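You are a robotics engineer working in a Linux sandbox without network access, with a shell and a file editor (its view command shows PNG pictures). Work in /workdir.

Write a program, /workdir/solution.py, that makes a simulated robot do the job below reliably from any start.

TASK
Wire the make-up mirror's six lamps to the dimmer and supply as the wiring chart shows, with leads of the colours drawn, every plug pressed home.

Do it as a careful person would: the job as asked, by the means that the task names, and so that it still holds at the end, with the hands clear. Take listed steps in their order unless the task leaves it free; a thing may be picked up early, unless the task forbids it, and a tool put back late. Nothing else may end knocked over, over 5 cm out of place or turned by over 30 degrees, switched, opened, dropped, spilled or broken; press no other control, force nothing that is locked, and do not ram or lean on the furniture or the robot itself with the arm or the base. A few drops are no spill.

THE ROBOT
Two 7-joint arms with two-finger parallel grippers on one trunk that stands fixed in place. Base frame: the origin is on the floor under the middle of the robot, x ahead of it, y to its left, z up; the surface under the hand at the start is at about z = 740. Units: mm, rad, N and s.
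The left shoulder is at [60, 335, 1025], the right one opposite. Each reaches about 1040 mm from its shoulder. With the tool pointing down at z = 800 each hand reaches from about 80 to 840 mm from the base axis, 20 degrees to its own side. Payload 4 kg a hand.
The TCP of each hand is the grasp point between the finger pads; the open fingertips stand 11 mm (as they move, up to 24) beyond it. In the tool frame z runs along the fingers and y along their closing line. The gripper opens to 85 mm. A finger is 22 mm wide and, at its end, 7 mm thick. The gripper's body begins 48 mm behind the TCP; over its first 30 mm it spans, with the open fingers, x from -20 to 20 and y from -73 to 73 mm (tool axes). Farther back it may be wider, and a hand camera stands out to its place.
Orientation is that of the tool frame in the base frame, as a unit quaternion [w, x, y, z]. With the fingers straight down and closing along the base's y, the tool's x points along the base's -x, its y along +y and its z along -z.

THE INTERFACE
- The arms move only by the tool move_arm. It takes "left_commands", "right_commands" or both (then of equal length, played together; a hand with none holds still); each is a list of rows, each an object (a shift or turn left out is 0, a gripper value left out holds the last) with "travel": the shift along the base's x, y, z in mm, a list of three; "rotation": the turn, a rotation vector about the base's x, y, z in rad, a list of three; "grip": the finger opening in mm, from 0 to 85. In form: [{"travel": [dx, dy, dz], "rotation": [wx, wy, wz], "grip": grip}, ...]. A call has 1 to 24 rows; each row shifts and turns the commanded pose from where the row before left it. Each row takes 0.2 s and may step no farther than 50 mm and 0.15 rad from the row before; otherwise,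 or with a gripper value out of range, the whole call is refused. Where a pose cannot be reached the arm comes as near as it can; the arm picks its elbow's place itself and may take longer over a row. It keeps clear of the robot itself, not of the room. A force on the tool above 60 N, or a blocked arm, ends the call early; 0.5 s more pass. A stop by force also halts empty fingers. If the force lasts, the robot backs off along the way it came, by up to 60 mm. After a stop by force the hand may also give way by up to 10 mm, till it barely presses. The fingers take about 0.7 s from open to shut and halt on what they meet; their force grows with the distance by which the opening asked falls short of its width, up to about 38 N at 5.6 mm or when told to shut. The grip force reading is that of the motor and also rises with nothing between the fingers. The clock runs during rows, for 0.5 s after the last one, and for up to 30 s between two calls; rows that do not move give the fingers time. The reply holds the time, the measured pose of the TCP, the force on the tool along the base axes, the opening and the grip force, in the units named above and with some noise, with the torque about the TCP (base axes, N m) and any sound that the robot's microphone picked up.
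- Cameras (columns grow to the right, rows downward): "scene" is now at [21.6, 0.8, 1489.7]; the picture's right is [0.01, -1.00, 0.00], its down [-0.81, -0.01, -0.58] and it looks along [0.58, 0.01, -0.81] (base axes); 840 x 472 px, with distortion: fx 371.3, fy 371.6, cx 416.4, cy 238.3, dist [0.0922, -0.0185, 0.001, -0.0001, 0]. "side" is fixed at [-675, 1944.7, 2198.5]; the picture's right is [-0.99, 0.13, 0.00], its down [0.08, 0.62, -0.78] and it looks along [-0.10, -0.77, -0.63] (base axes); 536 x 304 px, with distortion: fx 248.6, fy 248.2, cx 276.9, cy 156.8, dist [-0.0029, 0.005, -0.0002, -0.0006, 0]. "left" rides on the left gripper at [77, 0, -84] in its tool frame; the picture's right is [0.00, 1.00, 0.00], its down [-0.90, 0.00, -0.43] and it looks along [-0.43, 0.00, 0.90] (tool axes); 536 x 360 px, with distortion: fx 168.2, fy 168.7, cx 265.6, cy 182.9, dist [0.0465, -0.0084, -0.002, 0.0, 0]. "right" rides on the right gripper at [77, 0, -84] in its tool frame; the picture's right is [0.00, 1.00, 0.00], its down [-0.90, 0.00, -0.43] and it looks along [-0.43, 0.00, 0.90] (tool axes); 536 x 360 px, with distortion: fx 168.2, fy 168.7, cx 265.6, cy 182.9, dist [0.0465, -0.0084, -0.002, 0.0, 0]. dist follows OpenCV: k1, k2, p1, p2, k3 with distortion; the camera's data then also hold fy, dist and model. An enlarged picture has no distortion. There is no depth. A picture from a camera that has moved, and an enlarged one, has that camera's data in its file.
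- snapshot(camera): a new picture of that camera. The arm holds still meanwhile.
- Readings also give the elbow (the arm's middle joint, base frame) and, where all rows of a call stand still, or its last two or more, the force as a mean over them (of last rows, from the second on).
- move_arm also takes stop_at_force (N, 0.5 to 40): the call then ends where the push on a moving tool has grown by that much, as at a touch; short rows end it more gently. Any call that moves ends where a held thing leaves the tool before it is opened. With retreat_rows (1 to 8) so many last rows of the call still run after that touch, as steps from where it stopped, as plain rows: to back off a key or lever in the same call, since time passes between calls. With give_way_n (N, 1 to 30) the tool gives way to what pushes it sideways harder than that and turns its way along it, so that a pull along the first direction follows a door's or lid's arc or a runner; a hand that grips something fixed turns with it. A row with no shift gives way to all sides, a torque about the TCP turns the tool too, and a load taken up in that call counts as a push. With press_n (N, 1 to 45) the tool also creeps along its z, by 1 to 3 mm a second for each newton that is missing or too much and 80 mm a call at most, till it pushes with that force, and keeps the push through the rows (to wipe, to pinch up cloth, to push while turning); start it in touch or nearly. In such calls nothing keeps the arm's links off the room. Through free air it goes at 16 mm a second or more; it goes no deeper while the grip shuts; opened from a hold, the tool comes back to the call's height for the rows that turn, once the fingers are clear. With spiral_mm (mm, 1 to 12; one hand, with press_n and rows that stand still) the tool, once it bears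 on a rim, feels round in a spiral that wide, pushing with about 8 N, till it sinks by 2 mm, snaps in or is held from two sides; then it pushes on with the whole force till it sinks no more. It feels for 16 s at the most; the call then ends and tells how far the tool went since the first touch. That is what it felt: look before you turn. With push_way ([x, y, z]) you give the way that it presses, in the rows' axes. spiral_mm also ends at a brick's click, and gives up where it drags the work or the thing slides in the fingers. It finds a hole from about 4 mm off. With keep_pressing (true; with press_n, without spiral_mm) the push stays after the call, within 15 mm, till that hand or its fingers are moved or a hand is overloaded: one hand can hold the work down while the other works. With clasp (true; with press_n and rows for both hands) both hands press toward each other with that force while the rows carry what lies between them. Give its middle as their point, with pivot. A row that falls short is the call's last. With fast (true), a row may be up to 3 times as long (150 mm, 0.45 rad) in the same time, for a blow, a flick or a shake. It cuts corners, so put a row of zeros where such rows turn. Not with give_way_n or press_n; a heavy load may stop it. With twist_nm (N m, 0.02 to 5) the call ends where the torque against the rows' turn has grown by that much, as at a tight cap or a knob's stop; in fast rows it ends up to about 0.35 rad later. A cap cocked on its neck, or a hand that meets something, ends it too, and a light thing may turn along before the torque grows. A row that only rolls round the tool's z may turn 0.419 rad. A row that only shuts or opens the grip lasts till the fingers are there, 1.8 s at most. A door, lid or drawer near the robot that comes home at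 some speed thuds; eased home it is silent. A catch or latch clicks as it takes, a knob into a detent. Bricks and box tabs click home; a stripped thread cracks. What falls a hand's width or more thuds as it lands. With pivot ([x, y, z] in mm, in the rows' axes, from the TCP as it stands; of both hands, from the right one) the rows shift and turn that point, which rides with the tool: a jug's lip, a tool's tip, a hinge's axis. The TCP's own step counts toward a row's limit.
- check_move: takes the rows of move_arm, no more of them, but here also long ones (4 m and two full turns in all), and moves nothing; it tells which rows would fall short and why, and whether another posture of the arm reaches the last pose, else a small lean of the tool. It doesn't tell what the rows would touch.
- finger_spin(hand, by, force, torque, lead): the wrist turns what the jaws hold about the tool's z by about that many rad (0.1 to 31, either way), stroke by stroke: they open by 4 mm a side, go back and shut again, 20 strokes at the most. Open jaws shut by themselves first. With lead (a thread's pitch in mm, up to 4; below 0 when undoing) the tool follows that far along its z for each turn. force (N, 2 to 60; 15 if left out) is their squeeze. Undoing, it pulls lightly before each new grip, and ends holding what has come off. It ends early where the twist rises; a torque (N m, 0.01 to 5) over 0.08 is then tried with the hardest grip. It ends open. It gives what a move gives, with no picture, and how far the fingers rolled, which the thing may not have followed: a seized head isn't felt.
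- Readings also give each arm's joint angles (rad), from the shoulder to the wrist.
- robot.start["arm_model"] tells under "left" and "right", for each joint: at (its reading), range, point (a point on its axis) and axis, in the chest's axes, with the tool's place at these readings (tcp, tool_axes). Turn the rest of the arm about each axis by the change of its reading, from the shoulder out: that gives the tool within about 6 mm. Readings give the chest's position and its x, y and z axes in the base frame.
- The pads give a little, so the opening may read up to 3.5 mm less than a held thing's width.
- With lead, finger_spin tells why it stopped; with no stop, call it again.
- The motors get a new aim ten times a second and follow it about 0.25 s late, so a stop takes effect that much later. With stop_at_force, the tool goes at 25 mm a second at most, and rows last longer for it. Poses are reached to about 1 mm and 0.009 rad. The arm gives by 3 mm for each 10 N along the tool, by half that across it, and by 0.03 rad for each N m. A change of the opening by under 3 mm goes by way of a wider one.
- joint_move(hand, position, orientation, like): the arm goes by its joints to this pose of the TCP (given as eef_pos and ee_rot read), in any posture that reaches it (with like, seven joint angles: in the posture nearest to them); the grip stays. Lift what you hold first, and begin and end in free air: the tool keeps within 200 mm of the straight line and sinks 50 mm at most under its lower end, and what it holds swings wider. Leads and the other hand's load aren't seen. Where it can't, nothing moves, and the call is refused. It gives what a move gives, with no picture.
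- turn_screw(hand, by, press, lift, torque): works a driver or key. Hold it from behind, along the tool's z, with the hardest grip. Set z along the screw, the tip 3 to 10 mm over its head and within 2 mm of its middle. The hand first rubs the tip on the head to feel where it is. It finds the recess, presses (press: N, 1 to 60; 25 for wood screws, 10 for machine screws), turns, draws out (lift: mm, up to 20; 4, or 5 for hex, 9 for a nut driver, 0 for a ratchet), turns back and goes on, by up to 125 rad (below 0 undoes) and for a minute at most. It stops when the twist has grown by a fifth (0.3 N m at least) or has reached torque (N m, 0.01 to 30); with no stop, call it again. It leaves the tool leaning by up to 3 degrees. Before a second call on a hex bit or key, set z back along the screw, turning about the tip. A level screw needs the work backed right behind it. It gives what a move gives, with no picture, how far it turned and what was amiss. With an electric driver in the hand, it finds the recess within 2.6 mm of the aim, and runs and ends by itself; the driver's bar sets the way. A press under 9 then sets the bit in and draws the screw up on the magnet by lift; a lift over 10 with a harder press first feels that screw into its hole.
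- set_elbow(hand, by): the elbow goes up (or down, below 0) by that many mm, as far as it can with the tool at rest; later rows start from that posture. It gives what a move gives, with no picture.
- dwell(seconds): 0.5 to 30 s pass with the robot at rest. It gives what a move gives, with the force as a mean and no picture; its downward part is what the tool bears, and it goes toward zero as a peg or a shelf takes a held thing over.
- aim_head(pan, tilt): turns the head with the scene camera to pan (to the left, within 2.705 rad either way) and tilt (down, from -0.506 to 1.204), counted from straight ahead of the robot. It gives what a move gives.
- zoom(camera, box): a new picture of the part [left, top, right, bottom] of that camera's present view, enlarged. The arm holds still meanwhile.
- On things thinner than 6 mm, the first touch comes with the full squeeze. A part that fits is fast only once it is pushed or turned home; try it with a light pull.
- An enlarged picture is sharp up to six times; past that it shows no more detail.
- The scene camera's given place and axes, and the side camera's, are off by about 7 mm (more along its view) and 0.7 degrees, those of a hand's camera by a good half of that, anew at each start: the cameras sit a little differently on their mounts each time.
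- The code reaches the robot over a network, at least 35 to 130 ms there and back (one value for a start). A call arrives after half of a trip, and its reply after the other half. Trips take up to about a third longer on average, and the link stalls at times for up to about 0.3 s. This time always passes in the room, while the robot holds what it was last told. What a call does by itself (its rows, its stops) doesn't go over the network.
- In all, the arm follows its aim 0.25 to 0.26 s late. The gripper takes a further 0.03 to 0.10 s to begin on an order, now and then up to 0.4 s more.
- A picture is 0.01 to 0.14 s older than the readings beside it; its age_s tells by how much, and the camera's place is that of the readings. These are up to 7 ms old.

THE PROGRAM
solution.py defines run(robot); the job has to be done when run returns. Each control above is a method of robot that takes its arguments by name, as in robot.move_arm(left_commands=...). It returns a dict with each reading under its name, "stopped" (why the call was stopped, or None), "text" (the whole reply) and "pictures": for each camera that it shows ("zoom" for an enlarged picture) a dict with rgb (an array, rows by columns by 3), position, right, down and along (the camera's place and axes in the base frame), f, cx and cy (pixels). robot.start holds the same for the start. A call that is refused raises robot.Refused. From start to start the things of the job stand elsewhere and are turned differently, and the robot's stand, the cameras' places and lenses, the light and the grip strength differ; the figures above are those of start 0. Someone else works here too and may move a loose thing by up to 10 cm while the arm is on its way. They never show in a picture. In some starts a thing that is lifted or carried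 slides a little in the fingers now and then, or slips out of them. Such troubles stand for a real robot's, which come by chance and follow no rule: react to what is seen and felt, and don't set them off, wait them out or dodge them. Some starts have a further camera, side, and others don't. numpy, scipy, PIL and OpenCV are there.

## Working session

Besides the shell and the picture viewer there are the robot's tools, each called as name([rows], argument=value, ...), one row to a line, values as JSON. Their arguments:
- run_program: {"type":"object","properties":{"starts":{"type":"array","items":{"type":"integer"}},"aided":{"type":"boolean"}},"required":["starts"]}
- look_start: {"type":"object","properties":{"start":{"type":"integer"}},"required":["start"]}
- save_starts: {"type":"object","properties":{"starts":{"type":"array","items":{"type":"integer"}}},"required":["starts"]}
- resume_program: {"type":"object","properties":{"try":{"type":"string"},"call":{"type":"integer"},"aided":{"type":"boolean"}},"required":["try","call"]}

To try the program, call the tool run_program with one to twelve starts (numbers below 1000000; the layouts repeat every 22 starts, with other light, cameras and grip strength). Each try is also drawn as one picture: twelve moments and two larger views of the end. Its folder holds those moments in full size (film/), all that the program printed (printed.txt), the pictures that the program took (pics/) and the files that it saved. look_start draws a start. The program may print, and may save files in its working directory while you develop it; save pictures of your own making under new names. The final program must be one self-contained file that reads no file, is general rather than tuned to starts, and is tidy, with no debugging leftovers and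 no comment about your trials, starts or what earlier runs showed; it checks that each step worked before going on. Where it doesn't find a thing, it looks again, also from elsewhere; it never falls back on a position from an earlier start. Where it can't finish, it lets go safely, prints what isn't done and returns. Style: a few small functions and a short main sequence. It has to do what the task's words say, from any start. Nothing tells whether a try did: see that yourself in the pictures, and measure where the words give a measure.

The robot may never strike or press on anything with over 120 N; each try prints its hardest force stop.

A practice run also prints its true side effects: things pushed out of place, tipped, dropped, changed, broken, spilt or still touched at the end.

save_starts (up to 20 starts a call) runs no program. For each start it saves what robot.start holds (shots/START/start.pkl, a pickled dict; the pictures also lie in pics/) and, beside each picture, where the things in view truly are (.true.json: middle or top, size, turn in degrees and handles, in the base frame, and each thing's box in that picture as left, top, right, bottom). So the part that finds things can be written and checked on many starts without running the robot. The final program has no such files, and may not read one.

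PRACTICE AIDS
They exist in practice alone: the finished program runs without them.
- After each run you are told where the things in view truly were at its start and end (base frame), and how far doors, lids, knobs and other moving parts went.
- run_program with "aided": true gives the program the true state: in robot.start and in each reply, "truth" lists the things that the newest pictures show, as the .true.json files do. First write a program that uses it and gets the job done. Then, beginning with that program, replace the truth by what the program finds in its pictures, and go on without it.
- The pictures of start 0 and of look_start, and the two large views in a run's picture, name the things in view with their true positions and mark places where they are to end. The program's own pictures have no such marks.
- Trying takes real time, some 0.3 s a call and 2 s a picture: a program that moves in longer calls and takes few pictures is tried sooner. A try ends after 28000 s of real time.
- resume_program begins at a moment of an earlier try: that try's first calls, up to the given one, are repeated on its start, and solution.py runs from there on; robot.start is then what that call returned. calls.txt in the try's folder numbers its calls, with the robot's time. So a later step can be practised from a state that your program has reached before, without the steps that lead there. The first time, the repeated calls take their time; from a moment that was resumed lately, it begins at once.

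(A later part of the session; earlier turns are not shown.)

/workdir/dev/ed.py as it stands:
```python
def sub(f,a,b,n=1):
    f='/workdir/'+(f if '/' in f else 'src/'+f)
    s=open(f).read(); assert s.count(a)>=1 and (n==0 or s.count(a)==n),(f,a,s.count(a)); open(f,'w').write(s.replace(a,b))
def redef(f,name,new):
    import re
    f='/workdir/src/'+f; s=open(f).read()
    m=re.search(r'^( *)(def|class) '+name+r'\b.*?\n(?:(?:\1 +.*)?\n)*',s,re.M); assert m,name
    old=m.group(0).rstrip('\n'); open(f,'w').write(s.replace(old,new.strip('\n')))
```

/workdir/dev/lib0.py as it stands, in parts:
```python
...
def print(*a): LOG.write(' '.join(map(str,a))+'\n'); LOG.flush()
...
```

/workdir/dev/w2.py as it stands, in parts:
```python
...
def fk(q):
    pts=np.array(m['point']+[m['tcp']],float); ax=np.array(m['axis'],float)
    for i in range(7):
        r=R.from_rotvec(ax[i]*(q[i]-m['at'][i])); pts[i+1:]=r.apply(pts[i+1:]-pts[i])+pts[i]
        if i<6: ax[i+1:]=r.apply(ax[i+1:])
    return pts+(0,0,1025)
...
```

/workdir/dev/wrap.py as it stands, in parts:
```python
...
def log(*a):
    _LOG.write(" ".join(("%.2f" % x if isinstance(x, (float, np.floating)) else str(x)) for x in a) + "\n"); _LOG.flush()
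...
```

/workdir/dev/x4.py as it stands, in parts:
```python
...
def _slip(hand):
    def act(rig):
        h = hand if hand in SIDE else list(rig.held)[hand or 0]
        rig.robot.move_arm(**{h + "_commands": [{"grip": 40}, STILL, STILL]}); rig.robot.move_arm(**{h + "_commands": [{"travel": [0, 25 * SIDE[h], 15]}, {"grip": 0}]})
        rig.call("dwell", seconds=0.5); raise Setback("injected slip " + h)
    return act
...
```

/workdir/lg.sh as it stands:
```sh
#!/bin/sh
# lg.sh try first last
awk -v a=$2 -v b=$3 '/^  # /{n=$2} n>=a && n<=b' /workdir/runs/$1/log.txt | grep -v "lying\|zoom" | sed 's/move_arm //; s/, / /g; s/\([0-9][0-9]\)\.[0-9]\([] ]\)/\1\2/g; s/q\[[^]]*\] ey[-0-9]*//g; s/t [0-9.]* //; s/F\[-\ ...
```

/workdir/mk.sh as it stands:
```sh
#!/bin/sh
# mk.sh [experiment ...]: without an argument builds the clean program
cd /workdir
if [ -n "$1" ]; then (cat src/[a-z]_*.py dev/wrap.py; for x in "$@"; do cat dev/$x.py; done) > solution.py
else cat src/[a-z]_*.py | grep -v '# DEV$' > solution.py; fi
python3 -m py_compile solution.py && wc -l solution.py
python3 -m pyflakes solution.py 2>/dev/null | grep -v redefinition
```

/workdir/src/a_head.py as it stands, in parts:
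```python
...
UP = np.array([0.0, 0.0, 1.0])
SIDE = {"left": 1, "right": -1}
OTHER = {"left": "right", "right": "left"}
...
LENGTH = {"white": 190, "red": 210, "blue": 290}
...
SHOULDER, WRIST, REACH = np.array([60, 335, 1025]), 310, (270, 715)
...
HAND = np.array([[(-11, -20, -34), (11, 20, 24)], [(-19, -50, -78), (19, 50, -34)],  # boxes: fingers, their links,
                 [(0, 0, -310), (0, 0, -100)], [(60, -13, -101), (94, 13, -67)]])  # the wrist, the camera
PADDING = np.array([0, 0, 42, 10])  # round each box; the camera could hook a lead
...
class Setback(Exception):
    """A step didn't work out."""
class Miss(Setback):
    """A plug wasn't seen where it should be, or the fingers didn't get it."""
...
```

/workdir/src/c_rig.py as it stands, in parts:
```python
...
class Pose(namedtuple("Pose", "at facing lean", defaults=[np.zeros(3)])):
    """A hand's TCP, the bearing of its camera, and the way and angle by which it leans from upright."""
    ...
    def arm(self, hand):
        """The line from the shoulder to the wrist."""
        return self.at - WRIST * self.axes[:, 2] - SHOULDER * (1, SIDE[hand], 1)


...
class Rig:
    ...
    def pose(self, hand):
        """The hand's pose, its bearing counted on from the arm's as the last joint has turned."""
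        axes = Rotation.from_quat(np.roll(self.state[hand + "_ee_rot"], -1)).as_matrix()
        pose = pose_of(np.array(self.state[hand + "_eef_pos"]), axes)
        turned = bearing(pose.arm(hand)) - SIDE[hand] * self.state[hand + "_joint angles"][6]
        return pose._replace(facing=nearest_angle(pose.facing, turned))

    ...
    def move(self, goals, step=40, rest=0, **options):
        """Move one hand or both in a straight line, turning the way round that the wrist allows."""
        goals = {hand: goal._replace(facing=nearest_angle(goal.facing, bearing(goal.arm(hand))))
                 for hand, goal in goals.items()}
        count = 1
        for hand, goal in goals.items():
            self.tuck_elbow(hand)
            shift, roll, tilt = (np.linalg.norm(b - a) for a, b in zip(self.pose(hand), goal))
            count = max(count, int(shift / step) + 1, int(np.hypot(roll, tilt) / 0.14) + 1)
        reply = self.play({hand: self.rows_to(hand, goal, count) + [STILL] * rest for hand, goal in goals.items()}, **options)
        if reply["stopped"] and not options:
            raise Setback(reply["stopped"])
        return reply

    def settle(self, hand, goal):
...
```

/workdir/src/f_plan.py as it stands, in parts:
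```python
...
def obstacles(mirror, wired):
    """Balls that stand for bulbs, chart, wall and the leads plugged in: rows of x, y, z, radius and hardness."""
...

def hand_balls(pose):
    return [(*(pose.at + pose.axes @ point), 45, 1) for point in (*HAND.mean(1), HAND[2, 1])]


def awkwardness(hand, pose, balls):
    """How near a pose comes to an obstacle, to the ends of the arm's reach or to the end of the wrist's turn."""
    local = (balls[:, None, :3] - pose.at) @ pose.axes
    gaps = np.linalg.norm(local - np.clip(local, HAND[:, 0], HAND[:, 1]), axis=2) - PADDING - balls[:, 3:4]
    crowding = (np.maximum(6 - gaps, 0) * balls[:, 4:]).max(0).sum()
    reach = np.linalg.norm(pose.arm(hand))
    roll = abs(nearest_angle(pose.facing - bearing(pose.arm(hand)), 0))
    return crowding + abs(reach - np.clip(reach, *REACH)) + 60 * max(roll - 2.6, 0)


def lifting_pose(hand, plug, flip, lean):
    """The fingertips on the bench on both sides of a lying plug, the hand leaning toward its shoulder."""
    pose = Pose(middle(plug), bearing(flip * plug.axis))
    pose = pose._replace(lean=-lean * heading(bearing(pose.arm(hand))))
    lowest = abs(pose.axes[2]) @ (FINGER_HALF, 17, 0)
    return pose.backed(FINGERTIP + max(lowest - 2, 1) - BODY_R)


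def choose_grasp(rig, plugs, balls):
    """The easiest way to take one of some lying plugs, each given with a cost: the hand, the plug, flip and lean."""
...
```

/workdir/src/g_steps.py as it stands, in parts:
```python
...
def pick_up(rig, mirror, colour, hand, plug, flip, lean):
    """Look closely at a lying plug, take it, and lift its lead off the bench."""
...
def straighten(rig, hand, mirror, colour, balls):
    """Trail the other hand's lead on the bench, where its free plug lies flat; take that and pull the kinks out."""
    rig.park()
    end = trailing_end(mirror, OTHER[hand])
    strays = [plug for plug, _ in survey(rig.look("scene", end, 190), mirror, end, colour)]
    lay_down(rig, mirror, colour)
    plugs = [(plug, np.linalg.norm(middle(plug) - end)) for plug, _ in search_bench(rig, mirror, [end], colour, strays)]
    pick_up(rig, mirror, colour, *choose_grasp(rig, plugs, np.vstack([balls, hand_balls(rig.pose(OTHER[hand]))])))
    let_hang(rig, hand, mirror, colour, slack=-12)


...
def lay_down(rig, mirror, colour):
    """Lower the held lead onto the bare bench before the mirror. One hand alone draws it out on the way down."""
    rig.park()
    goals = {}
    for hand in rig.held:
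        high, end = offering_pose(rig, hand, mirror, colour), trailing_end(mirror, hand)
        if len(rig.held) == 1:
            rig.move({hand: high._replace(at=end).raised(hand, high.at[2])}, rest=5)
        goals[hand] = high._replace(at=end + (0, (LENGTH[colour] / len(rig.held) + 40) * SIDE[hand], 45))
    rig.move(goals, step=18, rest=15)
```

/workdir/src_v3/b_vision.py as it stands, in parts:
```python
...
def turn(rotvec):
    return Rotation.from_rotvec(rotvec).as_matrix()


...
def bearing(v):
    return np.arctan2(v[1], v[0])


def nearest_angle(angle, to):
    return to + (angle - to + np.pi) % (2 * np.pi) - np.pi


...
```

run_program(starts=[15,18], aided=true)

```text
start 15: the program ran to its end; ended at 797 s after 443 calls; force stops 0; side effects: none; picture: runs/035_start15/film.png
truly, at the start (base frame, mm): red link lead middle [737.0, 485.0, 743.0]; red barrel plug middle [738.0, 408.0, 745.0], turned 12.0 degrees; red barrel plug middle [780.0, 422.0, 745.0], turned -154.0 degrees; blue link lead middle [645.0, 485.0, 742.0]; blue barrel plug middle [574.0, 421.0, 745.0], turned -34.0 degrees; blue barrel plug middle [610.0, 396.0, 745.0], turned 145.0 degrees; white link lead middle [383.0, 374.0, 743.0]; white barrel plug middle [381.0, 302.0, 745.0], turned 12.0 degrees; white barrel plug middle [423.0, 315.0, 745.0], turned -158.0 degrees; white link lead middle [374.0, -237.0, 743.0]; white barrel plug middle [389.0, -168.0, 745.0], turned -26.0 degrees; white barrel plug middle [427.0, -190.0, 745.0], turned 145.0 degrees; white link lead middle [572.0, -244.0, 743.0]; white barrel plug middle [538.0, -181.0, 745.0], turned 15.0 degrees; white barrel plug middle [581.0, -173.0, 745.0], turned -174.0 degrees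; white link lead middle [677.0, -291.0, 743.0]
truly, at the end (base frame, mm): red link lead middle [610.0, 351.0, 830.0]; red barrel plug middle [598.0, 325.0, 786.0], turned -105.0 degrees; red barrel plug middle [658.0, 325.0, 786.0], turned 95.0 degrees; blue link lead middle [604.0, -59.0, 831.0]; blue barrel plug middle [498.0, -95.0, 786.0], turned 158.0 degrees; blue barrel plug middle [698.0, -95.0, 786.0], turned -119.0 degrees; white link lead middle [712.0, 14.0, 850.0]; white barrel plug middle [698.0, 30.0, 786.0], turned 164.0 degrees; white barrel plug middle [698.0, -15.0, 786.0], turned -151.0 degrees; white link lead middle [711.0, 125.0, 850.0]; white barrel plug middle [698.0, 110.0, 786.0], turned 165.0 degrees; white barrel plug middle [698.0, 155.0, 786.0], turned 155.0 degrees; white link lead middle [511.0, 3.0, 851.0]; white barrel plug middle [498.0, -15.0, 786.0], turned -165.0 degrees; white barrel plug middle [498.0, 30.0, 786.0], turned 159.0 degrees; white link lead middle [511.0, 277.0, 848.0]
All seven leads are plugged in.

start 18: the program ran to its end; ended at 870 s after 520 calls; force stops 1, the hardest at 68 N; side effects: none; picture: runs/035_start18/film.png
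truly, at the start (base frame, mm): red link lead middle [774.0, 376.0, 743.0]; red barrel plug middle [740.0, 307.0, 745.0], turned -15.0 degrees; red barrel plug middle [783.0, 300.0, 745.0], turned 178.0 degrees; blue link lead middle [664.0, 351.0, 742.0]; blue barrel plug middle [650.0, 256.0, 745.0], turned 5.0 degrees; blue barrel plug middle [694.0, 259.0, 745.0], turned -176.0 degrees; white link lead middle [522.0, 348.0, 743.0]; white barrel plug middle [480.0, 290.0, 745.0], turned -22.0 degrees; white barrel plug middle [522.0, 277.0, 745.0], turned 168.0 degrees; white link lead middle [475.0, -400.0, 743.0]; white barrel plug middle [471.0, -328.0, 745.0], turned -11.0 degrees; white barrel plug middle [514.0, -340.0, 745.0], turned 160.0 degrees; white link lead middle [639.0, -431.0, 745.0]; white barrel plug middle [587.0, -379.0, 745.0], turned -151.0 degrees; white barrel plug middle [626.0, -365.0, 746.0], turned -175.0 degrees; white link lead middle [691.0, -432.0, 745.0]
truly, at the end (base frame, mm): red link lead middle [689.0, 177.0, 855.0]; red barrel plug middle [708.0, 175.0, 786.0], turned 163.0 degrees; red barrel plug middle [648.0, 175.0, 786.0], turned -134.0 degrees; blue link lead middle [648.0, -267.0, 840.0]; blue barrel plug middle [748.0, -245.0, 786.0], turned -90.0 degrees; blue barrel plug middle [548.0, -245.0, 786.0], turned 134.0 degrees; white link lead middle [765.0, -12.0, 849.0]; white barrel plug middle [748.0, 5.0, 786.0], turned 166.0 degrees; white barrel plug middle [748.0, -40.0, 786.0], turned -172.0 degrees; white link lead middle [760.0, -148.0, 851.0]; white barrel plug middle [748.0, -165.0, 786.0], turned -166.0 degrees; white barrel plug middle [748.0, -120.0, 786.0], turned 162.0 degrees; white link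 lead middle [563.0, -150.0, 848.0]; white barrel plug middle [548.0, -165.0, 786.0], turned -157.0 degrees; white barrel plug middle [548.0, -120.0, 786.0], turned 138.0 degrees; white link lead middle [546.0, 129.0, 848.0]
dimmer OUT to 1 IN: stopped in row 5 (left hand): the force on the tool passed its limit at 68 N (the readings are from after the stop) (hand on the other arm); the commanded pose is now the measured one
All seven leads are plugged in.
```

```bash
cd /workdir && cat > ev2.sh <<'P'
#!/bin/sh
/workdir/ev.sh $1 | grep -v '^ *$' | tr -s ' ' | awk '/^ dab/{s=""; for(i=4;i<=NF;i++) s=s" "$i; printf "%s:%s%s ", $2,$3,s; next} {print}'; python3 /workdir/dev/w2.py $1
P
chmod +x ev2.sh; ./ev2.sh 035 | head -50
```

```text
== 035_start15
 L 5 IN;
0:1.75 0:2.46  SLID right [ 0.3 -0.2 -2.6 0.5] t 156.40 L 6 IN;
0:1.81 0:2.27 L 2 OUT;  INHAND right [ 3.3 -0.4 0.2 0. ] t 300.40
0:3.11 0:2.10 L 3 OUT; 0:1.96 0:2.80 L supply OUT; 0:1.69 0:0.64 L dimmer OUT; 0:1.02 0:2.91 L 1 OUT; 0:3.04 0:1.63  inhand sd [1.1 0.3 0.8 0.8] mean [0.8 0.1 0.4 0.4] looks 29
== 035_start18
 L 5 IN;
0:2.52 0:1.32 L 6 IN; 0:2.61 0:2.30 L 2 OUT; 0:1.91 0:2.33 L 3 OUT;  hanging [-15.19 37.05 -2.91] [-0.01 0.11 0.99] 0.75 0.46 gap 0
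 hanging [-42.18 12.08 21.69] [0.41 0.76 0.51] 0.21 0.26 gap 0
 MISS
0:2.28 0:1.19 L supply OUT; 0:1.39 0:0.96 L dimmer OUT;  hanging [68.91 -3.88 16.52] [0.08 0.08 0.99] 0.47 0.30 gap 0
 MISS
 hanging [ 64.35 -17.62 13.89] [0.23 0.2 0.95] 0.27 0.27 gap 0
 MISS
 # 354 move_arm t 626.30 force on the tool passed its limit at 68 N (the readings are from after the stop) (hand on the other arm); the commanded pose is now the measure
 SETBACK stopped in row 5 (left hand): the force on the tool passed its limit at 68 N (the readings are from after the stop) (hand on the other arm); the commanded pose is
 hanging [65.06 -0.75 12.65] [0.42 0.23 0.88] 0.34 0.31 gap 0
 MISS
 hanging [ 67.07 -14.04 10.58] [-0.01 0.17 0.99] 0.28 0.18 gap 0
 MISS
0:1.24 0:0.53 L 1 OUT; 0:1.97 0:1.92  inhand sd [0.6 0.3 0.6 0.8] mean [ 0.8 -0.1 0.3 0.4] looks 36
035_start15 597 71 -: e154#4 w163 | 5 IN: e161#31 w170 | 6 IN: e169#111 w152 | 2 OUT: e161#143 w170 | 3 OUT: e176#250 w117 | supply OUT: e174#251 w145 | dimmer OUT: e153#319 w183 | 1 OUT: e105#371 w170
035_start18 647 -80 -: e215#18 w303 | 5 IN: e293#82 w217 | 6 IN: e322#84 w297 | 2 OUT: e297#171 w258 | 3 OUT: e231#258 w147 | supply OUT: e323#275 w297 | dimmer OUT: e293#330 w153 | 1 OUT: e251#474 w297
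```

```bash
cd /workdir && ./lg.sh 035_start18 325 400 170; ls runs/035_start18/*.pkl | sed 's/.*\///' | tr '\n' ' ' | tail -c 900
```

```text
 # 326 R [650 -460 825] w21 
 # 327 R [651 -458 778] w21 
 # 328 R [651 -457 766] w21 {'stop_at_force': 12} 
 # 329 R [651 -457 767] w10 
 # 330 R [640 -454 1112] w10 
 # 331 R [394 -454 1114] w10 
 # 332 L [399 470 1020] w70 
 # 333 L [438 118 911] w70 R [396 -60 1065] w10 
 # 334 L [415 59 882] w70 
 hanging [68.91 -3.88 16.52] [0.08 0.08 0.99] 0.47 0.30 gap 0
MISS
 # 337 L [415 59 882] w70 
 # 338 L [438 120 912] w70 R [345 -28 1063] w10 
 # 339 L [415 59 882] w70 
 hanging [ 64.35 -17.62 13.89] [0.23 0.2 0.95] 0.27 0.27 gap 0
MISS
 # 342 L [403 466 1017] w70 
 # 344 L [398 470 1019] w70 
 # 345 R [416 42 1064] w10 
 # 346 R [416 -185 789] w10 
 # 347 R [416 -185 789] w10 
 choose 173.82 left Plug(tip=array([491.67 -69.76 746.04]) axis=array([-0.79 -0.61 0. ])) -1 -0.21
 # 349 L [399 472 1020] w50 
 # 350 L [485 -95 955] w50 
 # 351 L [490 -96 843] F[-0.8 2.2 28] w50 
 # 353 L [489 -96 844] F[-1.7 3.1 27] w22 
 # 354 L [489 -98 828] w22 ['stops so far: 1 the hardest at 68 N' 'stopped in row 5 (left hand): the force on the tool passed its limit at 68 N (the readings are from aft
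SETBACK stopped in row 5 (left hand): the force on the tool passed its limit aN (the readings are from after the stop) (hand on the other arm); the commanded pose is now 
 # 355 L [500 -100 872] w22 ['stops so far: 1 the hardest at 68 N']
 # 356 L [498 -100 945] w22 ['stops so far: 1 the hardest at 68 N']
 # 357 L [498 -100 945] w70 ['stops so far: 1 the hardest at 68 N']
 # 358 L [438 121 911] w70 R [397 -59 1065] w10 ['stops so far: 1 the hardest at 68 N']
 # 359 L [413 56 881] w70 ['stops so far: 1 the hardest at 68 N']
 hanging [65.06 -0.75 12.65] [0.42 0.23 0.88] 0.34 0.31 gap 0
MISS
 # 362 L [413 56 881] w70 ['stops so far: 1 the hardest at 68 N']
 # 363 L [438 120 913] w70 R [342 -27 1063] w11 ['stops so far: 1 the hardest at 68 N']
 # 364 L [416 58 879] w70 ['stops so far: 1 the hardest at 68 N']
 hanging [ 67.07 -14.04 10.58] [-0.01 0.17 0.99] 0.28 0.18 gap 0
MISS
 # 367 L [400 469 1023] w70 ['stops so far: 1 the hardest at 68 N']
 # 369 L [400 469 1018] w70 ['stops so far: 1 the hardest at 68 N']
 # 370 R [418 42 1063] w10 ['stops so far: 1 the hardest at 68 N']
 # 371 R [415 -188 792] w10 ['stops so far: 1 the hardest at 68 N']
 # 372 R [415 -188 792] w10 ['stops so far: 1 the hardest at 68 N']
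 choose 118.92 left Plug(tip=array([454.42 -29.58 746.04]) axis=array([-0.31 -0.95 0. ])) -1 0.38
 # 374 L [400 469 1018] w50 ['stops so far: 1 the hardest at 68 N']
 # 375 L [422 -25 955] w50 ['stops so far: 1 the hardest at 68 N']
 # 376 L [425 -29 825] w50 ['stops so far: 1 the hardest at 68 N']
 # 378 L [425 -29 824] w22 ['stops so far: 1 the hardest at 68 N']
 # 379 L [435 -42 779] w22 ['stops so far: 1 the hardest at 68 N']
 # 380 L [437 -42 782] w22 ['stops so far: 1 the hardest at 68 N']
 # 381 L [437 -41 781] w22 ['stops so far: 1 the hardest at 68 N']
 # 382 L [440 -47 769] F[-1.0 0.4 3.1] w22 {'stop_at_force': 12} ['stops so far: 1 the hardest at 68 N']
 # 383 L [440 -46 768] w10 ['stops so far: 1 the hardest at 68 N']
 # 384 L [441 -47 924] w10 R [415 -187 924] w10 ['stops so far: 1 the hardest at 68 N']
 # 385 L [396 -45 925] w10 R [396 -188 925] w10 ['stops so far: 1 the hardest at 68 N']
 # 386 L [397 107 1111] w10 R [397 -78 1012] w10 ['stops so far: 1 the hardest at 68 N']
 # 387 L [397 106 1000] w10 R [397 -106 1064] w10 ['stops so far: 1 the hardest at 68 N']
 # 388 L [397 132 991] F[0.3 -2.2 0.8] w10 {'stop_at_force': 3} ['stops so far: 1 the hardest at 68 N' "stopped in row 22 (left hand): the force on the tool changed by as
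 # 389 L [397 133 991] w70 ['stops so far: 1 the hardest at 68 N']
 # 390 L [397 172 1011] w70 ['stops so far: 1 the hardest at 68 N']
 # 391 L [398 172 1011] w70 ['stops so far: 1 the hardest at 68 N']
 # 392 L [435 119 911] w70 R [397 -60 1063] w10 ['stops so far: 1 the hardest at 68 N']
 # 393 L [416 58 882] w70 ['stops so far: 1 the hardest at 68 N']
 hanging [-1.23 11.54 -7.8 ] [-0.2 -0.11 0.97] 0.69 0.60 gap 0
 # 396 L [396 14 874] w70 ['stops so far: 1 the hardest at 68 N']
 hanging [ 0.08 0.19 -0.13] [-0.23 -0.13 0.97] 0.60 0.55 gap 0
 # 399 L [396 14 873] w10 ['stops so far: 1 the hardest at 68 N']
 # 400 L [396 69 983] w10 R [395 -87 1061] w10 ['stops so far: 1 the hardest at 68 N']
061.pkl close066.pkl close075.pkl end081.pkl hang006.pkl hang007.pkl hang008.pkl hang009.pkl hang015.pkl hang016.pkl hang017.pkl hang018.pkl hang025.pkl hang026.pkl hang027.pkl hang028.pkl hang035.pkl hang036.pkl hang037.pkl hang038.pkl hang039.pkl hang040.pkl hang041.pkl hang047.pkl hang048.pkl hang049.pkl hang050.pkl hang051.pkl hang057.pkl hang058.pkl hang062.pkl hang063.pkl hang067.pkl hang068.pkl hang069.pkl hang070.pkl hang076.pkl hang077.pkl hang078.pkl hang079.pkl press019.pkl press029.pkl press080.pkl surv001.pkl surv002.pkl surv003.pkl surv004.pkl surv010.pkl surv011.pkl surv012.pkl surv013.pkl surv020.pkl surv021.pkl surv022.pkl surv023.pkl surv030.pkl surv031.pkl surv032.pkl surv033.pkl surv042.pkl surv043.pkl surv044.pkl surv045.pkl surv052.pkl surv053.pkl surv054.pkl surv055.pkl surv059.pkl surv060.pkl surv064.pkl surv065.pkl surv071.pkl surv072.pkl surv073.pkl surv074.pkl 
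```

```bash
cd /workdir/dev && cat raw.py; d=../runs/035_start18; python3 raw.py 4 400 $d/close056.pkl $d/surv060.pkl $d/hang057.pkl $d/hang058.pkl $d/close061.pkl $d/surv065.pkl $d/hang035.pkl $d/hang036.pkl; grep -h "white link lead" -o $d/log.txt | head -1
```

```text
from v import *
ims=[];lab=[]
cols,width=int(sys.argv[1]),int(sys.argv[2])
for f in sys.argv[3:]:
    vs,rest=unkeep(f)
    for v in vs: ims.append(v.rgb[:,:,::-1].copy()); lab.append(f.split('start')[-1][:-4])
mont(ims,cols,'/workdir/v/a.png',width,lab)
```

View /workdir/v/a.png

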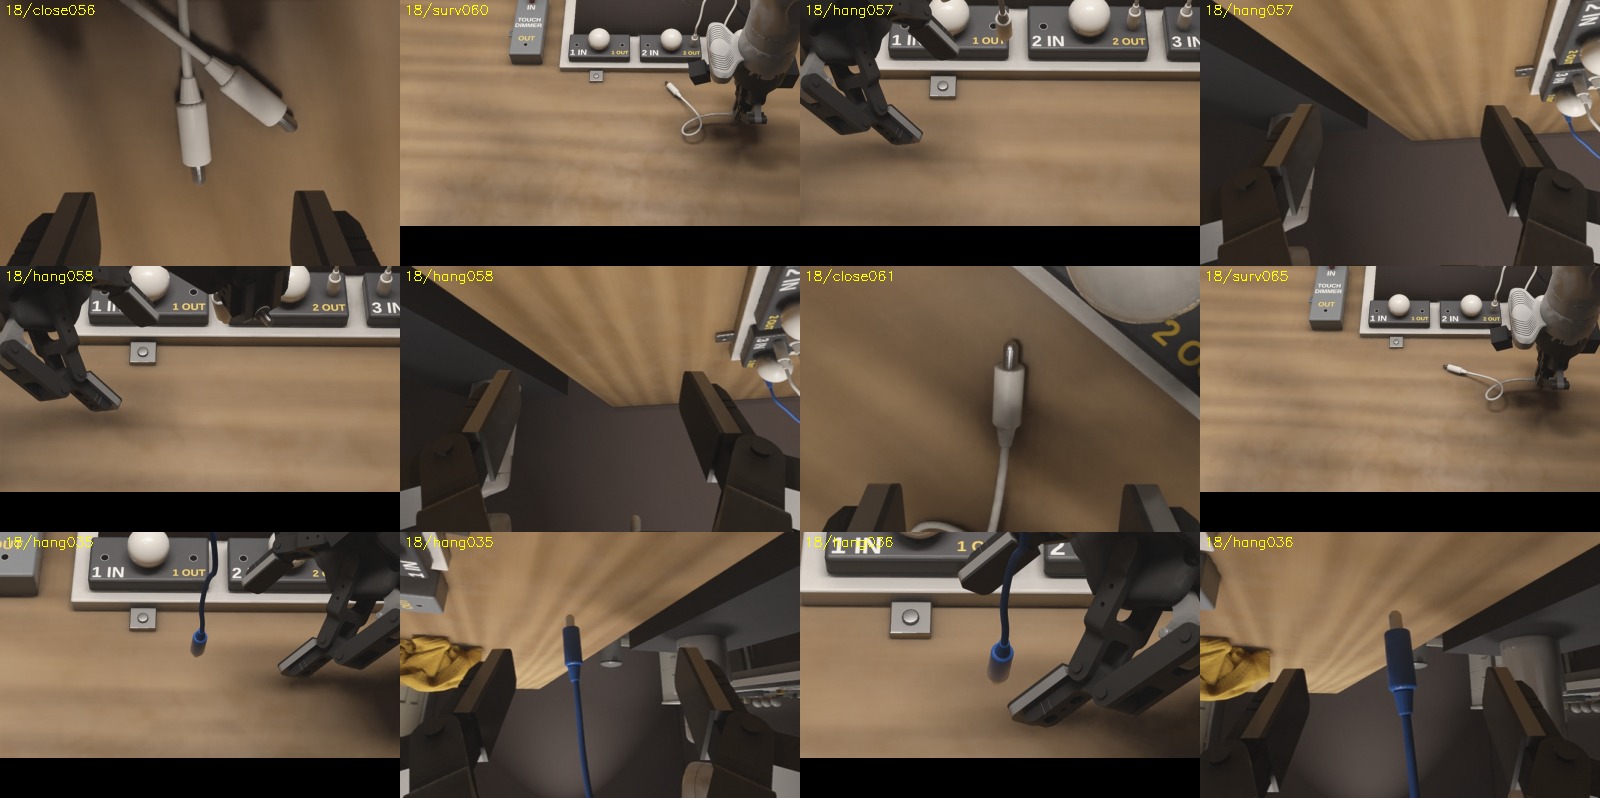

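```bash
cd /workdir/dev && d=../runs/035_start18; e=../runs/035_start15; python3 raw.py 4 400 $d/hang037.pkl $d/hang038.pkl $d/hang039.pkl $d/press080.pkl $d/end081.pkl $e/press*.pkl $e/end*.pkl; ../lg.sh 035_start18 222 245 150
```

```text
 # 222 R [411 -10 870] w10 
 watch [ 0.5 -0.1 -0.3] [-0.5 -0.1 -0.3]
 # 223 L [397 123 1113] w10 R [396 -121 1085] w10 
 INHAND right [ 0.8 -0.3 0.8 -0.1] t 387.60
 # 224 L [397 121 1007] w10 R [396 -146 1136] w10 
 # 225 L [396 134 1001] w10 {'stop_at_force': 3} 
 # 226 L [396 134 1001] w70 
 # 227 L [396 173 1022] w70 
 # 228 L [396 173 1021] w70 
 # 229 L [437 120 911] w70 R [397 -51 1135] w10 
 # 230 L [416 59 881] w70 
 hanging [-15.19 37.05 -2.91] [-0.01 0.11 0.99] 0.75 0.46 gap 0
 # 233 L [385 46 879] w70 
 # 234 L [383 44 878] w70 
 hanging [-42.18 12.08 21.69] [0.41 0.76 0.51] 0.21 0.26 gap 0
MISS
 # 237 L [384 44 878] w70 
 # 238 L [435 120 910] w70 R [442 -24 1134] w10 
 # 239 L [414 58 882] w70 
 hanging [ 7.46 2.5 -9.26] [-0.26 0.13 0.96] 0.74 0.68 gap 0
 # 242 L [408 8.8 872] w70 
 # 243 L [406 9.1 872] w70 
 hanging [ 0. -0.14 -0.22] [-0.28 0.09 0.96] 0.70 0.68 gap 0
```

View /workdir/v/a.png

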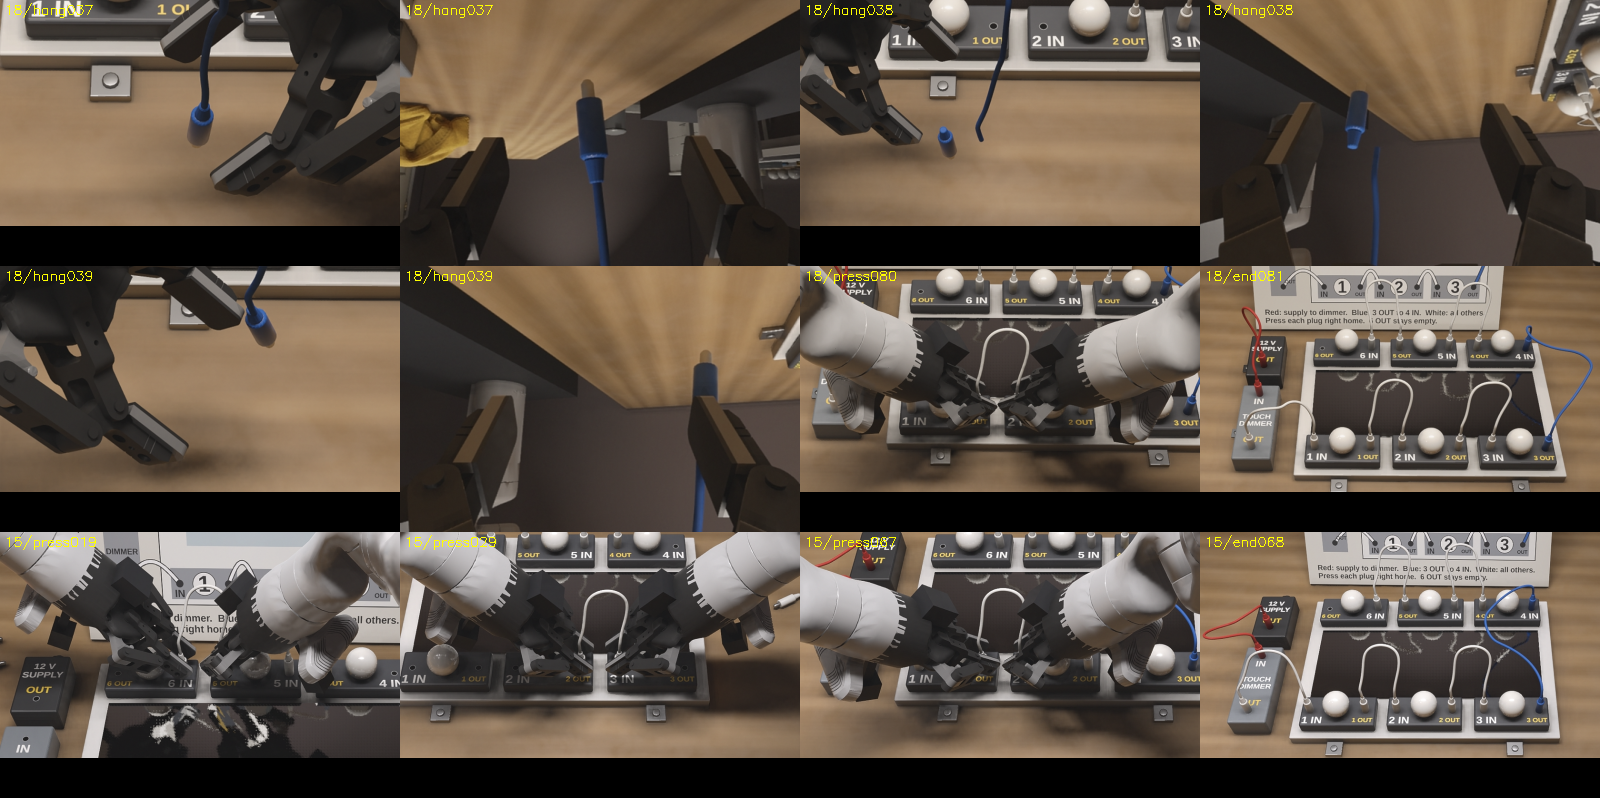

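```bash
cd /workdir && python3 - <<'P'
import re,glob,numpy as np
for d in sorted(glob.glob('/workdir/runs/02[5-9]*')+glob.glob('/workdir/runs/03*')):
    try: f=open(d+'/log.txt')
    except: continue
    for l in f:
        if 'move_arm' in l and 'press_n' not in l and 'stop_at_force' not in l:
            F=[np.linalg.norm(eval(x)) for x in re.findall(r'F(\[.*?\])',l)]
            if F and max(F)>7: print(d[14:],l[:12],np.round(F,0))
P
cd dev && python3 - <<'P'
from ed import *
redef('f_plan.py','hand_balls','''
def hand_balls(pose):
    radii = (30, 50, 60, 30, 75, 50)
    return np.array([(*(pose.at + pose.axes @ point), radius, 10) for point, radius in zip((*HAND.mean(1), *HAND[2]), radii)])


def crowding(pose, balls):
    """How deep a hand in this pose gets into some obstacles."""
    local = (balls[:, None, :3] - pose.at) @ pose.axes
    gaps = np.linalg.norm(local - np.clip(local, HAND[:, 0], HAND[:, 1]), axis=2) - PADDING - balls[:, 3:4]
    return (np.maximum(6 - gaps, 0) * balls[:, 4:]).max(0).sum()
''')
redef('f_plan.py','awkwardness','''
def awkwardness(hand, pose, balls):
    """How near a pose comes to an obstacle, to the ends of the arm's reach or to the end of the wrist's turn."""
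    reach = np.linalg.norm(pose.arm(hand))
    roll = abs(nearest_angle(pose.facing - bearing(pose.arm(hand)), 0))
    return crowding(pose, balls) + abs(reach - np.clip(reach, *REACH)) + 60 * max(roll - 2.6, 0)
''')
sub('g_steps.py','''    pick_up(rig, mirror, colour, *choose_grasp(rig, plugs, np.vstack([balls, hand_balls(rig.pose(OTHER[hand]))])))
''','''    holder = hand_balls(rig.pose(OTHER[hand]))
    grasp = choose_grasp(rig, plugs, np.vstack([balls, holder]))
    if OTHER[hand] not in rig.held or crowding(lifting_pose(*grasp), holder):
        raise Miss("the free plug can't be got at")
    pick_up(rig, mirror, colour, *grasp)
''')
sub('g_steps.py','''        goals[hand] = high._replace(at=end + (0, (LENGTH[colour] / len(rig.held) + 40) * SIDE[hand], 45))
''','''        out = np.array([0, SIDE[hand], 0])
        goals[hand] = Pose(end + (LENGTH[colour] / len(rig.held) + 50) * out + 42 * UP, high.facing, 0.45 * out)
''')
sub('c_rig.py','''        if reply["stopped"] and not options:
            raise Setback(reply["stopped"])
        return reply
''','''        pushing = any(np.linalg.norm(self.state[hand + "_contact_force"]) > 15 for hand in goals)
        if (reply["stopped"] or pushing) and not options:
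            raise Setback(reply["stopped"] or "a hand has met something")
''')
P
grep -n "= rig.move\|= self.move" ../src/*
```

```text
027_start7   # 598 move [12.]
027_start7   # 602 move [15.]
031_start4   # 31 move_ [9.]
035_start18   # 351 move [28.]
035_start18   # 353 move [28.]
```

```bash
cd /workdir && cat > dev/p1.py <<'P'
MOST_STEPS = 16
PLANS = {
 "a": [(0, "take_hanging", 2, _slip(0)), (1, "plug_in", 3, _slip(0)), (3, "plug_in", 3, _slip(1)), (4, "take_hanging", 2, _slip(0)),
       (5, "plug_in", 2, _slip(1)), (2, "take_hanging", 5, _slip(0)), (6, "dab", 3, _slip("right"))],
}
PLANS["b"] = PLANS["a"]
P
./mk.sh x2 x4 p1
```

```text
1158 solution.py
```

run_program(starts=[10], aided=true)

```text
start 10: the program ran to its end; ended at 1270 s after 703 calls; force stops 0; side effects: none; picture: runs/036_start10/film.png
truly, at the start (base frame, mm): red link lead middle [691.0, 516.0, 743.0]; red barrel plug middle [676.0, 441.0, 745.0], turned 0.0 degrees; red barrel plug middle [720.0, 445.0, 745.0], turned -166.0 degrees; blue link lead middle [562.0, 544.0, 742.0]; blue barrel plug middle [568.0, 449.0, 745.0], turned 17.0 degrees; blue barrel plug middle [610.0, 462.0, 745.0], turned -162.0 degrees; white link lead middle [517.0, 472.0, 743.0]; white barrel plug middle [467.0, 421.0, 745.0], turned -30.0 degrees; white barrel plug middle [507.0, 401.0, 745.0], turned 160.0 degrees; white link lead middle [351.0, -209.0, 743.0]; white barrel plug middle [351.0, -137.0, 745.0], turned -14.0 degrees; white barrel plug middle [393.0, -151.0, 745.0], turned 156.0 degrees; white link lead middle [478.0, -233.0, 743.0]; white barrel plug middle [464.0, -163.0, 745.0], turned -3.0 degrees; white barrel plug middle [508.0, -168.0, 745.0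], turned 168.0 degrees; white link lead middle [585.0, -238.0, 743.0]
truly, at the end (base frame, mm): red link lead middle [621.0, 349.0, 848.0]; red barrel plug middle [658.0, 325.0, 786.0], turned -118.0 degrees; red barrel plug middle [598.0, 325.0, 786.0], turned 111.0 degrees; blue link lead middle [604.0, -59.0, 831.0]; blue barrel plug middle [498.0, -95.0, 786.0], turned 157.0 degrees; blue barrel plug middle [698.0, -95.0, 786.0], turned -120.0 degrees; white link lead middle [726.0, 131.0, 839.0]; white barrel plug middle [698.0, 155.0, 786.0], turned 164.0 degrees; white barrel plug middle [698.0, 110.0, 786.0], turned 169.0 degrees; white link lead middle [703.0, 20.0, 847.0]; white barrel plug middle [698.0, 30.0, 786.0], turned -10.0 degrees; white barrel plug middle [698.0, -15.0, 786.0], turned 45.0 degrees; white link lead middle [481.0, 9.0, 846.0]; white barrel plug middle [498.0, 30.0, 786.0], turned 71.0 degrees; white barrel plug middle [498.0, -15.0, 786.0], turned -76.0 degrees; white link lead middle [512.0, 275.0, 848.0]
5 IN to 4 OUT: injected slip right
6 IN to 5 OUT: injected slip right
2 OUT to 3 IN: injected slip left
3 OUT to 4 IN: injected slip left
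supply OUT to dimmer IN: injected slip left
dimmer OUT to 1 IN: injected slip right
1 OUT to 2 IN: injected slip right
1 OUT to 2 IN: the free plug can't be got at
1 OUT to 2 IN: no white plug shows
All seven leads are plugged in.
```

```bash
cd /workdir && ./ev2.sh 036 | cut -c1-200 | head -90
```

```text
== 036_start10
 L 5 IN;
 INJECT 0 take_hanging 2 call 49
 # 50 move_arm t 88.30 R heard: thud
 SETBACK injected slip right
 INHAND left [ 3.3 -0.5 -2.2 -9. ] t 118.10
 SLID left [ 3.1 -0.1 -2.1 9.5] t 135.40
 SLID right [-0.6 0.7 1. 1.7] t 160.30
0:3.41 0:3.10 L 6 IN;  INJECT 1 plug_in 3 call 148
 SETBACK injected slip right
0:3.26 0:1.90 L 2 OUT;  INHAND left [ 3.5 0.6 -2.3 1.3] t 362.30
 INJECT 2 take_hanging 5 call 208
 # 209 move_arm t 376.30 heard: thud, thud
 SETBACK injected slip left
 INHAND right [ 1.9 0.3 -0.1 -6. ] t 410.80
0:2.36 0:0.76 L 3 OUT;  INJECT 3 plug_in 3 call 313
 SLID left [-0.1 1.5 23.4 3.6] t 562.20
 SETBACK injected slip left
0:1.87 0:2.90 L supply OUT;  INJECT 4 take_hanging 2 call 361
 # 362 move_arm t 656.10 heard: thud
 SETBACK injected slip left
 INHAND left [ 1.2 0.6 -0.7 -8.8] t 690.50
 SLID left [ 0.7 -0.2 -1. 9.2] t 705.70
0:2.91 0:2.46 L dimmer OUT;  INJECT 5 plug_in 2 call 456
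 SETBACK injected slip right
0:2.75 0:1.07 L 1 OUT; 0:2.58  INJECT 6 dab 3 call 530
 SETBACK injected slip right
 # 545 move_arm t 992.90 heard: pop
 MISS
 hanging [ 71.82 -14.5 15.04] [-0.04 0.95 0.32] 0.40 0.25 gap 0
 MISS
 SETBACK the free plug can't be got at
 MISS
 MISS
 SETBACK no white plug shows
 MISS
 hanging [69.93 -9.79 18.81] [0.09 0.94 0.33] 0.25 0.26 gap 0
 MISS
0:2.09 0:-1.05 -3:1.25 3:-1.05 -3:1.25  pressed [ 2.46 4.43 -7.72] False
0:4.15 -3:2.45 3:2.15 0:3.45  inhand sd [1.1 0.4 1. 3. ] mean [ 1.1 0. 0.1 -1.2] looks 47
036_start10 597 70 -: e164#4 w147 | 5 IN: e174#31 w147 | 6 IN: e163#107 w164 | 2 OUT: e154#243 w154 | 3 OUT: e135#342 w133 | supply OUT: e155#360 w165 | dimmer OUT: e171#442 w184 | 1 OUT: e104#499 w13
```

```bash
cd /workdir && ./lg.sh 036_start10 528 672 140 | grep -v "^ # [0-9]* L \[39[0-9] 4[67]. 10[12].\]\|^ # [0-9]* L \[40[0-9] 4[67]. 10[12].\]" | cut -c1-140; ls runs/036_start10/*.pkl | sed 's/.*\///; s/\([a-z]*\)\([0-9]*\).pkl/\2\1/' | sort | tail -32 | tr '\n' ' '
```

```text
 # 528 L [494 159 816] w10 {'stop_at_force': 3} ["stopped in row 14 (left hand): the force on the tool changed by as much as was asked; the 
 dab 0 2.58
 # 529 L [494 159 808] w10 {'press_n': 18} ['the left tool went since the first touch: [0.1 0.7 -6.3]' 'heard: snap' 'stopped in row 4 (left
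 pressed [ 1.38 -0.31 -10.62] True
 # 530 L [494 159 808] w23 
INJECT 6 dab 3 call 530
 # 531 R [495 98 848] w40 
 # 532 R [495 72 863] w2.4 
 # 533 dwell 
SETBACK injected slip right
 # 534 R [495 72 863] w30 
 # 535 L [481 185 842] w23 R [485 48 899] w30 
 # 536 L [480 184 944] w23 R [485 47 945] w30 
 # 538 joint_move L [399 470 1020] w23 
 # 539 joint_move R [420 -334 1019] w30 
 # 541 L [472 164 944] w21 
 # 542 L [472 164 848] w21 
 # 543 L [494 155 809] w21 
 # 544 L [494 156 809] F[0.7 2.4 0.3] w10 
 # 545 L [494 155 829] w10 {'stop_at_force': 30} ['heard: pop']
 # 546 L [494 155 1115] w10 
 # 547 L [347 155 1113] w10 
 # 548 R [419 -334 1019] w70 
 # 549 L [347 49 1031] w10 R [387 -119 912] w70 
 # 550 R [366 -59 882] w70 
 hanging [-21.14 21.23 5.05] [-0.22 -0.16 0.96] 0.56 0.58 gap 0
 # 553 R [328 12 884] w70 
 # 554 R [328 13 887] w70 
 hanging [-1.36 -0.05 -0.43] [-0.23 -0.11 0.97] 0.60 0.57 gap 0
 # 557 R [328 13 887] w10 
 # 558 L [348 30 981] w10 R [336 -12 947] w10 {'stop_at_force': 3} ["stopped in row 4 (left hand): the force on the tool changed by as much 
 # 559 L [348 31 981] w70 
 # 560 L [347 71 1001] w70 
 # 561 L [347 71 1001] w70 
 # 562 L [387 118 912] w70 R [346 -52 1035] w10 
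 # 563 L [366 59 882] w70 
 hanging [ 23.94 -19.83 18.63] [0.31 0.54 0.78] 0.76 0.76 gap 0
MISS
 # 566 L [366 59 882] w70 
 # 567 L [387 119 913] w70 R [392 -24 1034] w10 
 # 568 L [365 57 882] w70 
 hanging [ 71.82 -14 15.04] [-0.04 0.95 0.32] 0.40 0.25 gap 0
MISS
 # 574 R [367 93 1035] w10 
 # 575 R [367 -146 788] w10 
 # 576 R [367 -146 788] w10 
 choose 454.81 left Plug(tip=array([ 329.64 -139.97 746 ]) axis=array([0.43 0.9 0. ])) 1 0.38
SETBACK the free plug can't be got at
 # 579 L [386 121 913] w70 R [347 -52 1034] w10 
 # 580 L [366 58 881] w70 
 hanging [ 16.37 -24.94 15.38] [0.34 0.58 0.74] 0.74 0.76 gap 0
MISS
 # 583 L [366 58 881] w70 
 # 584 L [387 119 912] w70 R [391 -24 1035] w10 
 # 585 L [366 57 881] w70 
 hanging [30.17 11.45 15.35] [-0.46 0.21 0.86] 0.69 0.71 gap 0
MISS
 # 591 R [367 93 1035] w10 
 # 592 R [367 -146 790] w10 
 # 593 R [367 -146 790] w10 
 # 595 L [336 93 1006] w70 
SETBACK no white plug shows
 # 599 L [387 120 911] w70 R [347 -52 1033] w10 
 # 600 L [367 59 883] w70 
 hanging [ 23.02 -21.75 13.16] [0.31 0.53 0.79] 0.72 0.76 gap 0
MISS
 # 603 L [367 59 883] w70 
 # 604 L [386 119 912] w70 R [392 -23 1035] w10 
 # 605 L [366 57 881] w70 
 hanging [69.93 -9.79 18.81] [0.09 0.94 0.33] 0.25 0.26 gap 0
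MISS
 # 611 R [367 93 1034] w10 
 # 612 R [366 -146 789] w10 
 # 613 R [366 -146 789] w10 
 choose 210.74 left Plug(tip=array([ 315.29 -112.02 746 ]) axis=array([0.65 0.76 0. ])) 1 0.38
 # 616 L [312 -68 955] w50 
 # 617 L [311 -68 824] w50 
 # 619 L [311 -68 824] w22 
 # 620 L [321 -83 781] w22 
 # 621 L [323 -89 769] F[0.4 2.0 2.6] w22 {'stop_at_force': 12} 
 # 622 L [324 -89 768] w10 
 # 623 L [324 -90 924] w10 R [366 -146 925] w10 
 # 624 L [346 -88 924] w10 R [347 -146 924] w10 
 # 625 L [347 75 1045] w10 R [347 -71 985] w10 
 # 626 L [346 73 944] w10 R [346 -96 1035] w10 
 # 627 set_elbow L [346 73 944] w10 ['left hand out of reach approached as far as the arm can: row 1']
 # 628 L [347 102 921] F[0.0 -2.5 0.5] w10 {'stop_at_force': 3} 
 # 629 L [346 102 921] w70 
 # 630 L [347 142 941] w70 
 # 631 L [347 142 941] w70 
 # 632 L [387 119 911] w70 R [347 -50 1035] w10 
 # 633 L [366 60 881] w70 
 hanging [ 9.97 -18.27 -19.78] [-0.02 0.27 0.96] 0.80 0.75 gap 0
 # 636 L [360 -7.9 860] w69 
 hanging [ 0.15 0.04 -0.03] [-0.03 0.25 0.97] 0.68 0.70 gap 0
 # 639 L [360 -7.9 860] w10 
 # 640 L [346 55 952] w10 R [348 -56 954] w10 
 # 641 L [492 171 954] w10 R [494 88 954] w10 
 # 642 L [494 165 849] w10 R [493 97 849] w10 
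 # 643 L [494 159 825] w10 
 # 644 L [494 159 816] w10 {'stop_at_force': 3} ["stopped in row 12 (left hand): the force on the tool changed by as much as was asked; the 
 dab 0 2.09
 # 645 L [494 160 808] w10 {'press_n': 18} ['the left tool went since the first touch: [0.1 0.4 -5.7]' 'heard: snap' 'stopped in row 4 (left
 pressed [ 1.33 0.25 -9.99] True
 # 646 L [495 161 808] w23 
 # 647 R [494 101 826] w10 
 # 648 R [494 102 820] w10 {'stop_at_force': 3} ["stopped in row 11 (right hand): the force on the tool changed by as much as was asked; the
 dab 0 -1.05
 # 649 R [495 105 825] w10 
 # 650 R [495 105 818] w10 {'stop_at_force': 3} ["stopped in row 10 (right hand): the force on the tool changed by as much as was asked; the
 dab -3 1.25
 # 651 R [493 99 826] w10 
 # 652 R [492 99 820] w10 {'stop_at_force': 3} ["stopped in row 10 (right hand): the force on the tool changed by as much as was asked; the 
 dab 3 -1.05
 # 653 R [495 105 825] w10 
 # 654 R [495 105 818] w10 {'stop_at_force': 3} ["stopped in row 12 (right hand): the force on the tool changed by as much as was asked; the
 dab -3 1.25
 # 655 R [496 106 811] F[3.9 -1.7 3.8] w10 {'press_n': 18} ['the right tool went since the first touch: [0.3 1.2 -5.9]']
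 pressed [ 2.46 4.43 -7.72] False
 # 656 R [492 106 827] w10 
 # 657 R [494 103 826] w10 
 # 658 R [495 104 815] F[1.2 2.3 -0.7] w10 {'stop_at_force': 3} ["stopped in row 16 (right hand): the force on the tool changed by as much a
 dab 0 4.15
 # 659 R [495 102 820] w10 
 # 660 R [495 105 820] w10 
 # 661 R [496 104 817] w10 {'stop_at_force': 3} ["stopped in row 6 (right hand): the force on the tool changed by as much as was asked; the 
 dab -3 2.45
 # 662 R [492 100 822] w10 
 # 663 R [493 99 822] w10 
 # 664 R [493 99 817] w10 {'stop_at_force': 3} ["stopped in row 9 (right hand): the force on the tool changed by as much as was asked; the c
 dab 3 2.15
 # 665 R [494 101 822] w10 
 # 666 R [494 103 816] w10 {'stop_at_force': 3} ["stopped in row 11 (right hand): the force on the tool changed by as much as was asked; the
 dab 0 3.45
 # 667 R [494 102 807] w10 {'press_n': 24} ['the right tool went since the first touch: [-0.2 -1.0 -7.1]' 'heard: snap' 'stopped in row 4 (r
 pressed [ 1.23 1.12 -11.53] True
 # 668 R [494 102 807] w23 
 # 669 L [480 188 842] w23 R [483 73 839] w23 
 # 670 L [481 188 944] w23 R [484 73 946] w23 
 # 672 joint_move L [400 470 1020] w23 
076hang 077hang 078hang 079surv 080surv 081surv 082surv 083close 084hang 085hang 086hang 087hang 088hang 089hang 090hang 091hang 092surv 093surv 094hang 095hang 096surv 097surv 098surv 099hang 100hang 101surv 102surv 103close 104hang 105hang 106end cal 
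```

```bash
cd /workdir/dev && d=../runs/036_start10; ls $d/*.pkl | sed 's/.*\///; s/\([a-z]*\)\([0-9]*\).pkl/\2\1/' | sort | grep -c . ; python3 raw.py 4 400 $d/surv093.pkl $d/surv097.pkl $d/surv098.pkl $d/surv102.pkl $d/hang090.pkl $d/hang088.pkl $d/end106.pkl; python3 - <<'P'
import re
exec(open('/workdir/dev/w2.py').read().split('for run in')[0])
for l in open('/workdir/runs/036_start10/log.txt'):
    k=re.search(r'# (\d+).* R (\[.*?\]).*?q(\[.*?\]) ey(-?\d+)',l)
    if k:
        p=fk(eval(k.group(3)))
        if p[5][1]<-400: print(k.group(0)[:20],k.group(2),k.group(3),p[5].round(),p[7].round())
P
```

```text
107
```

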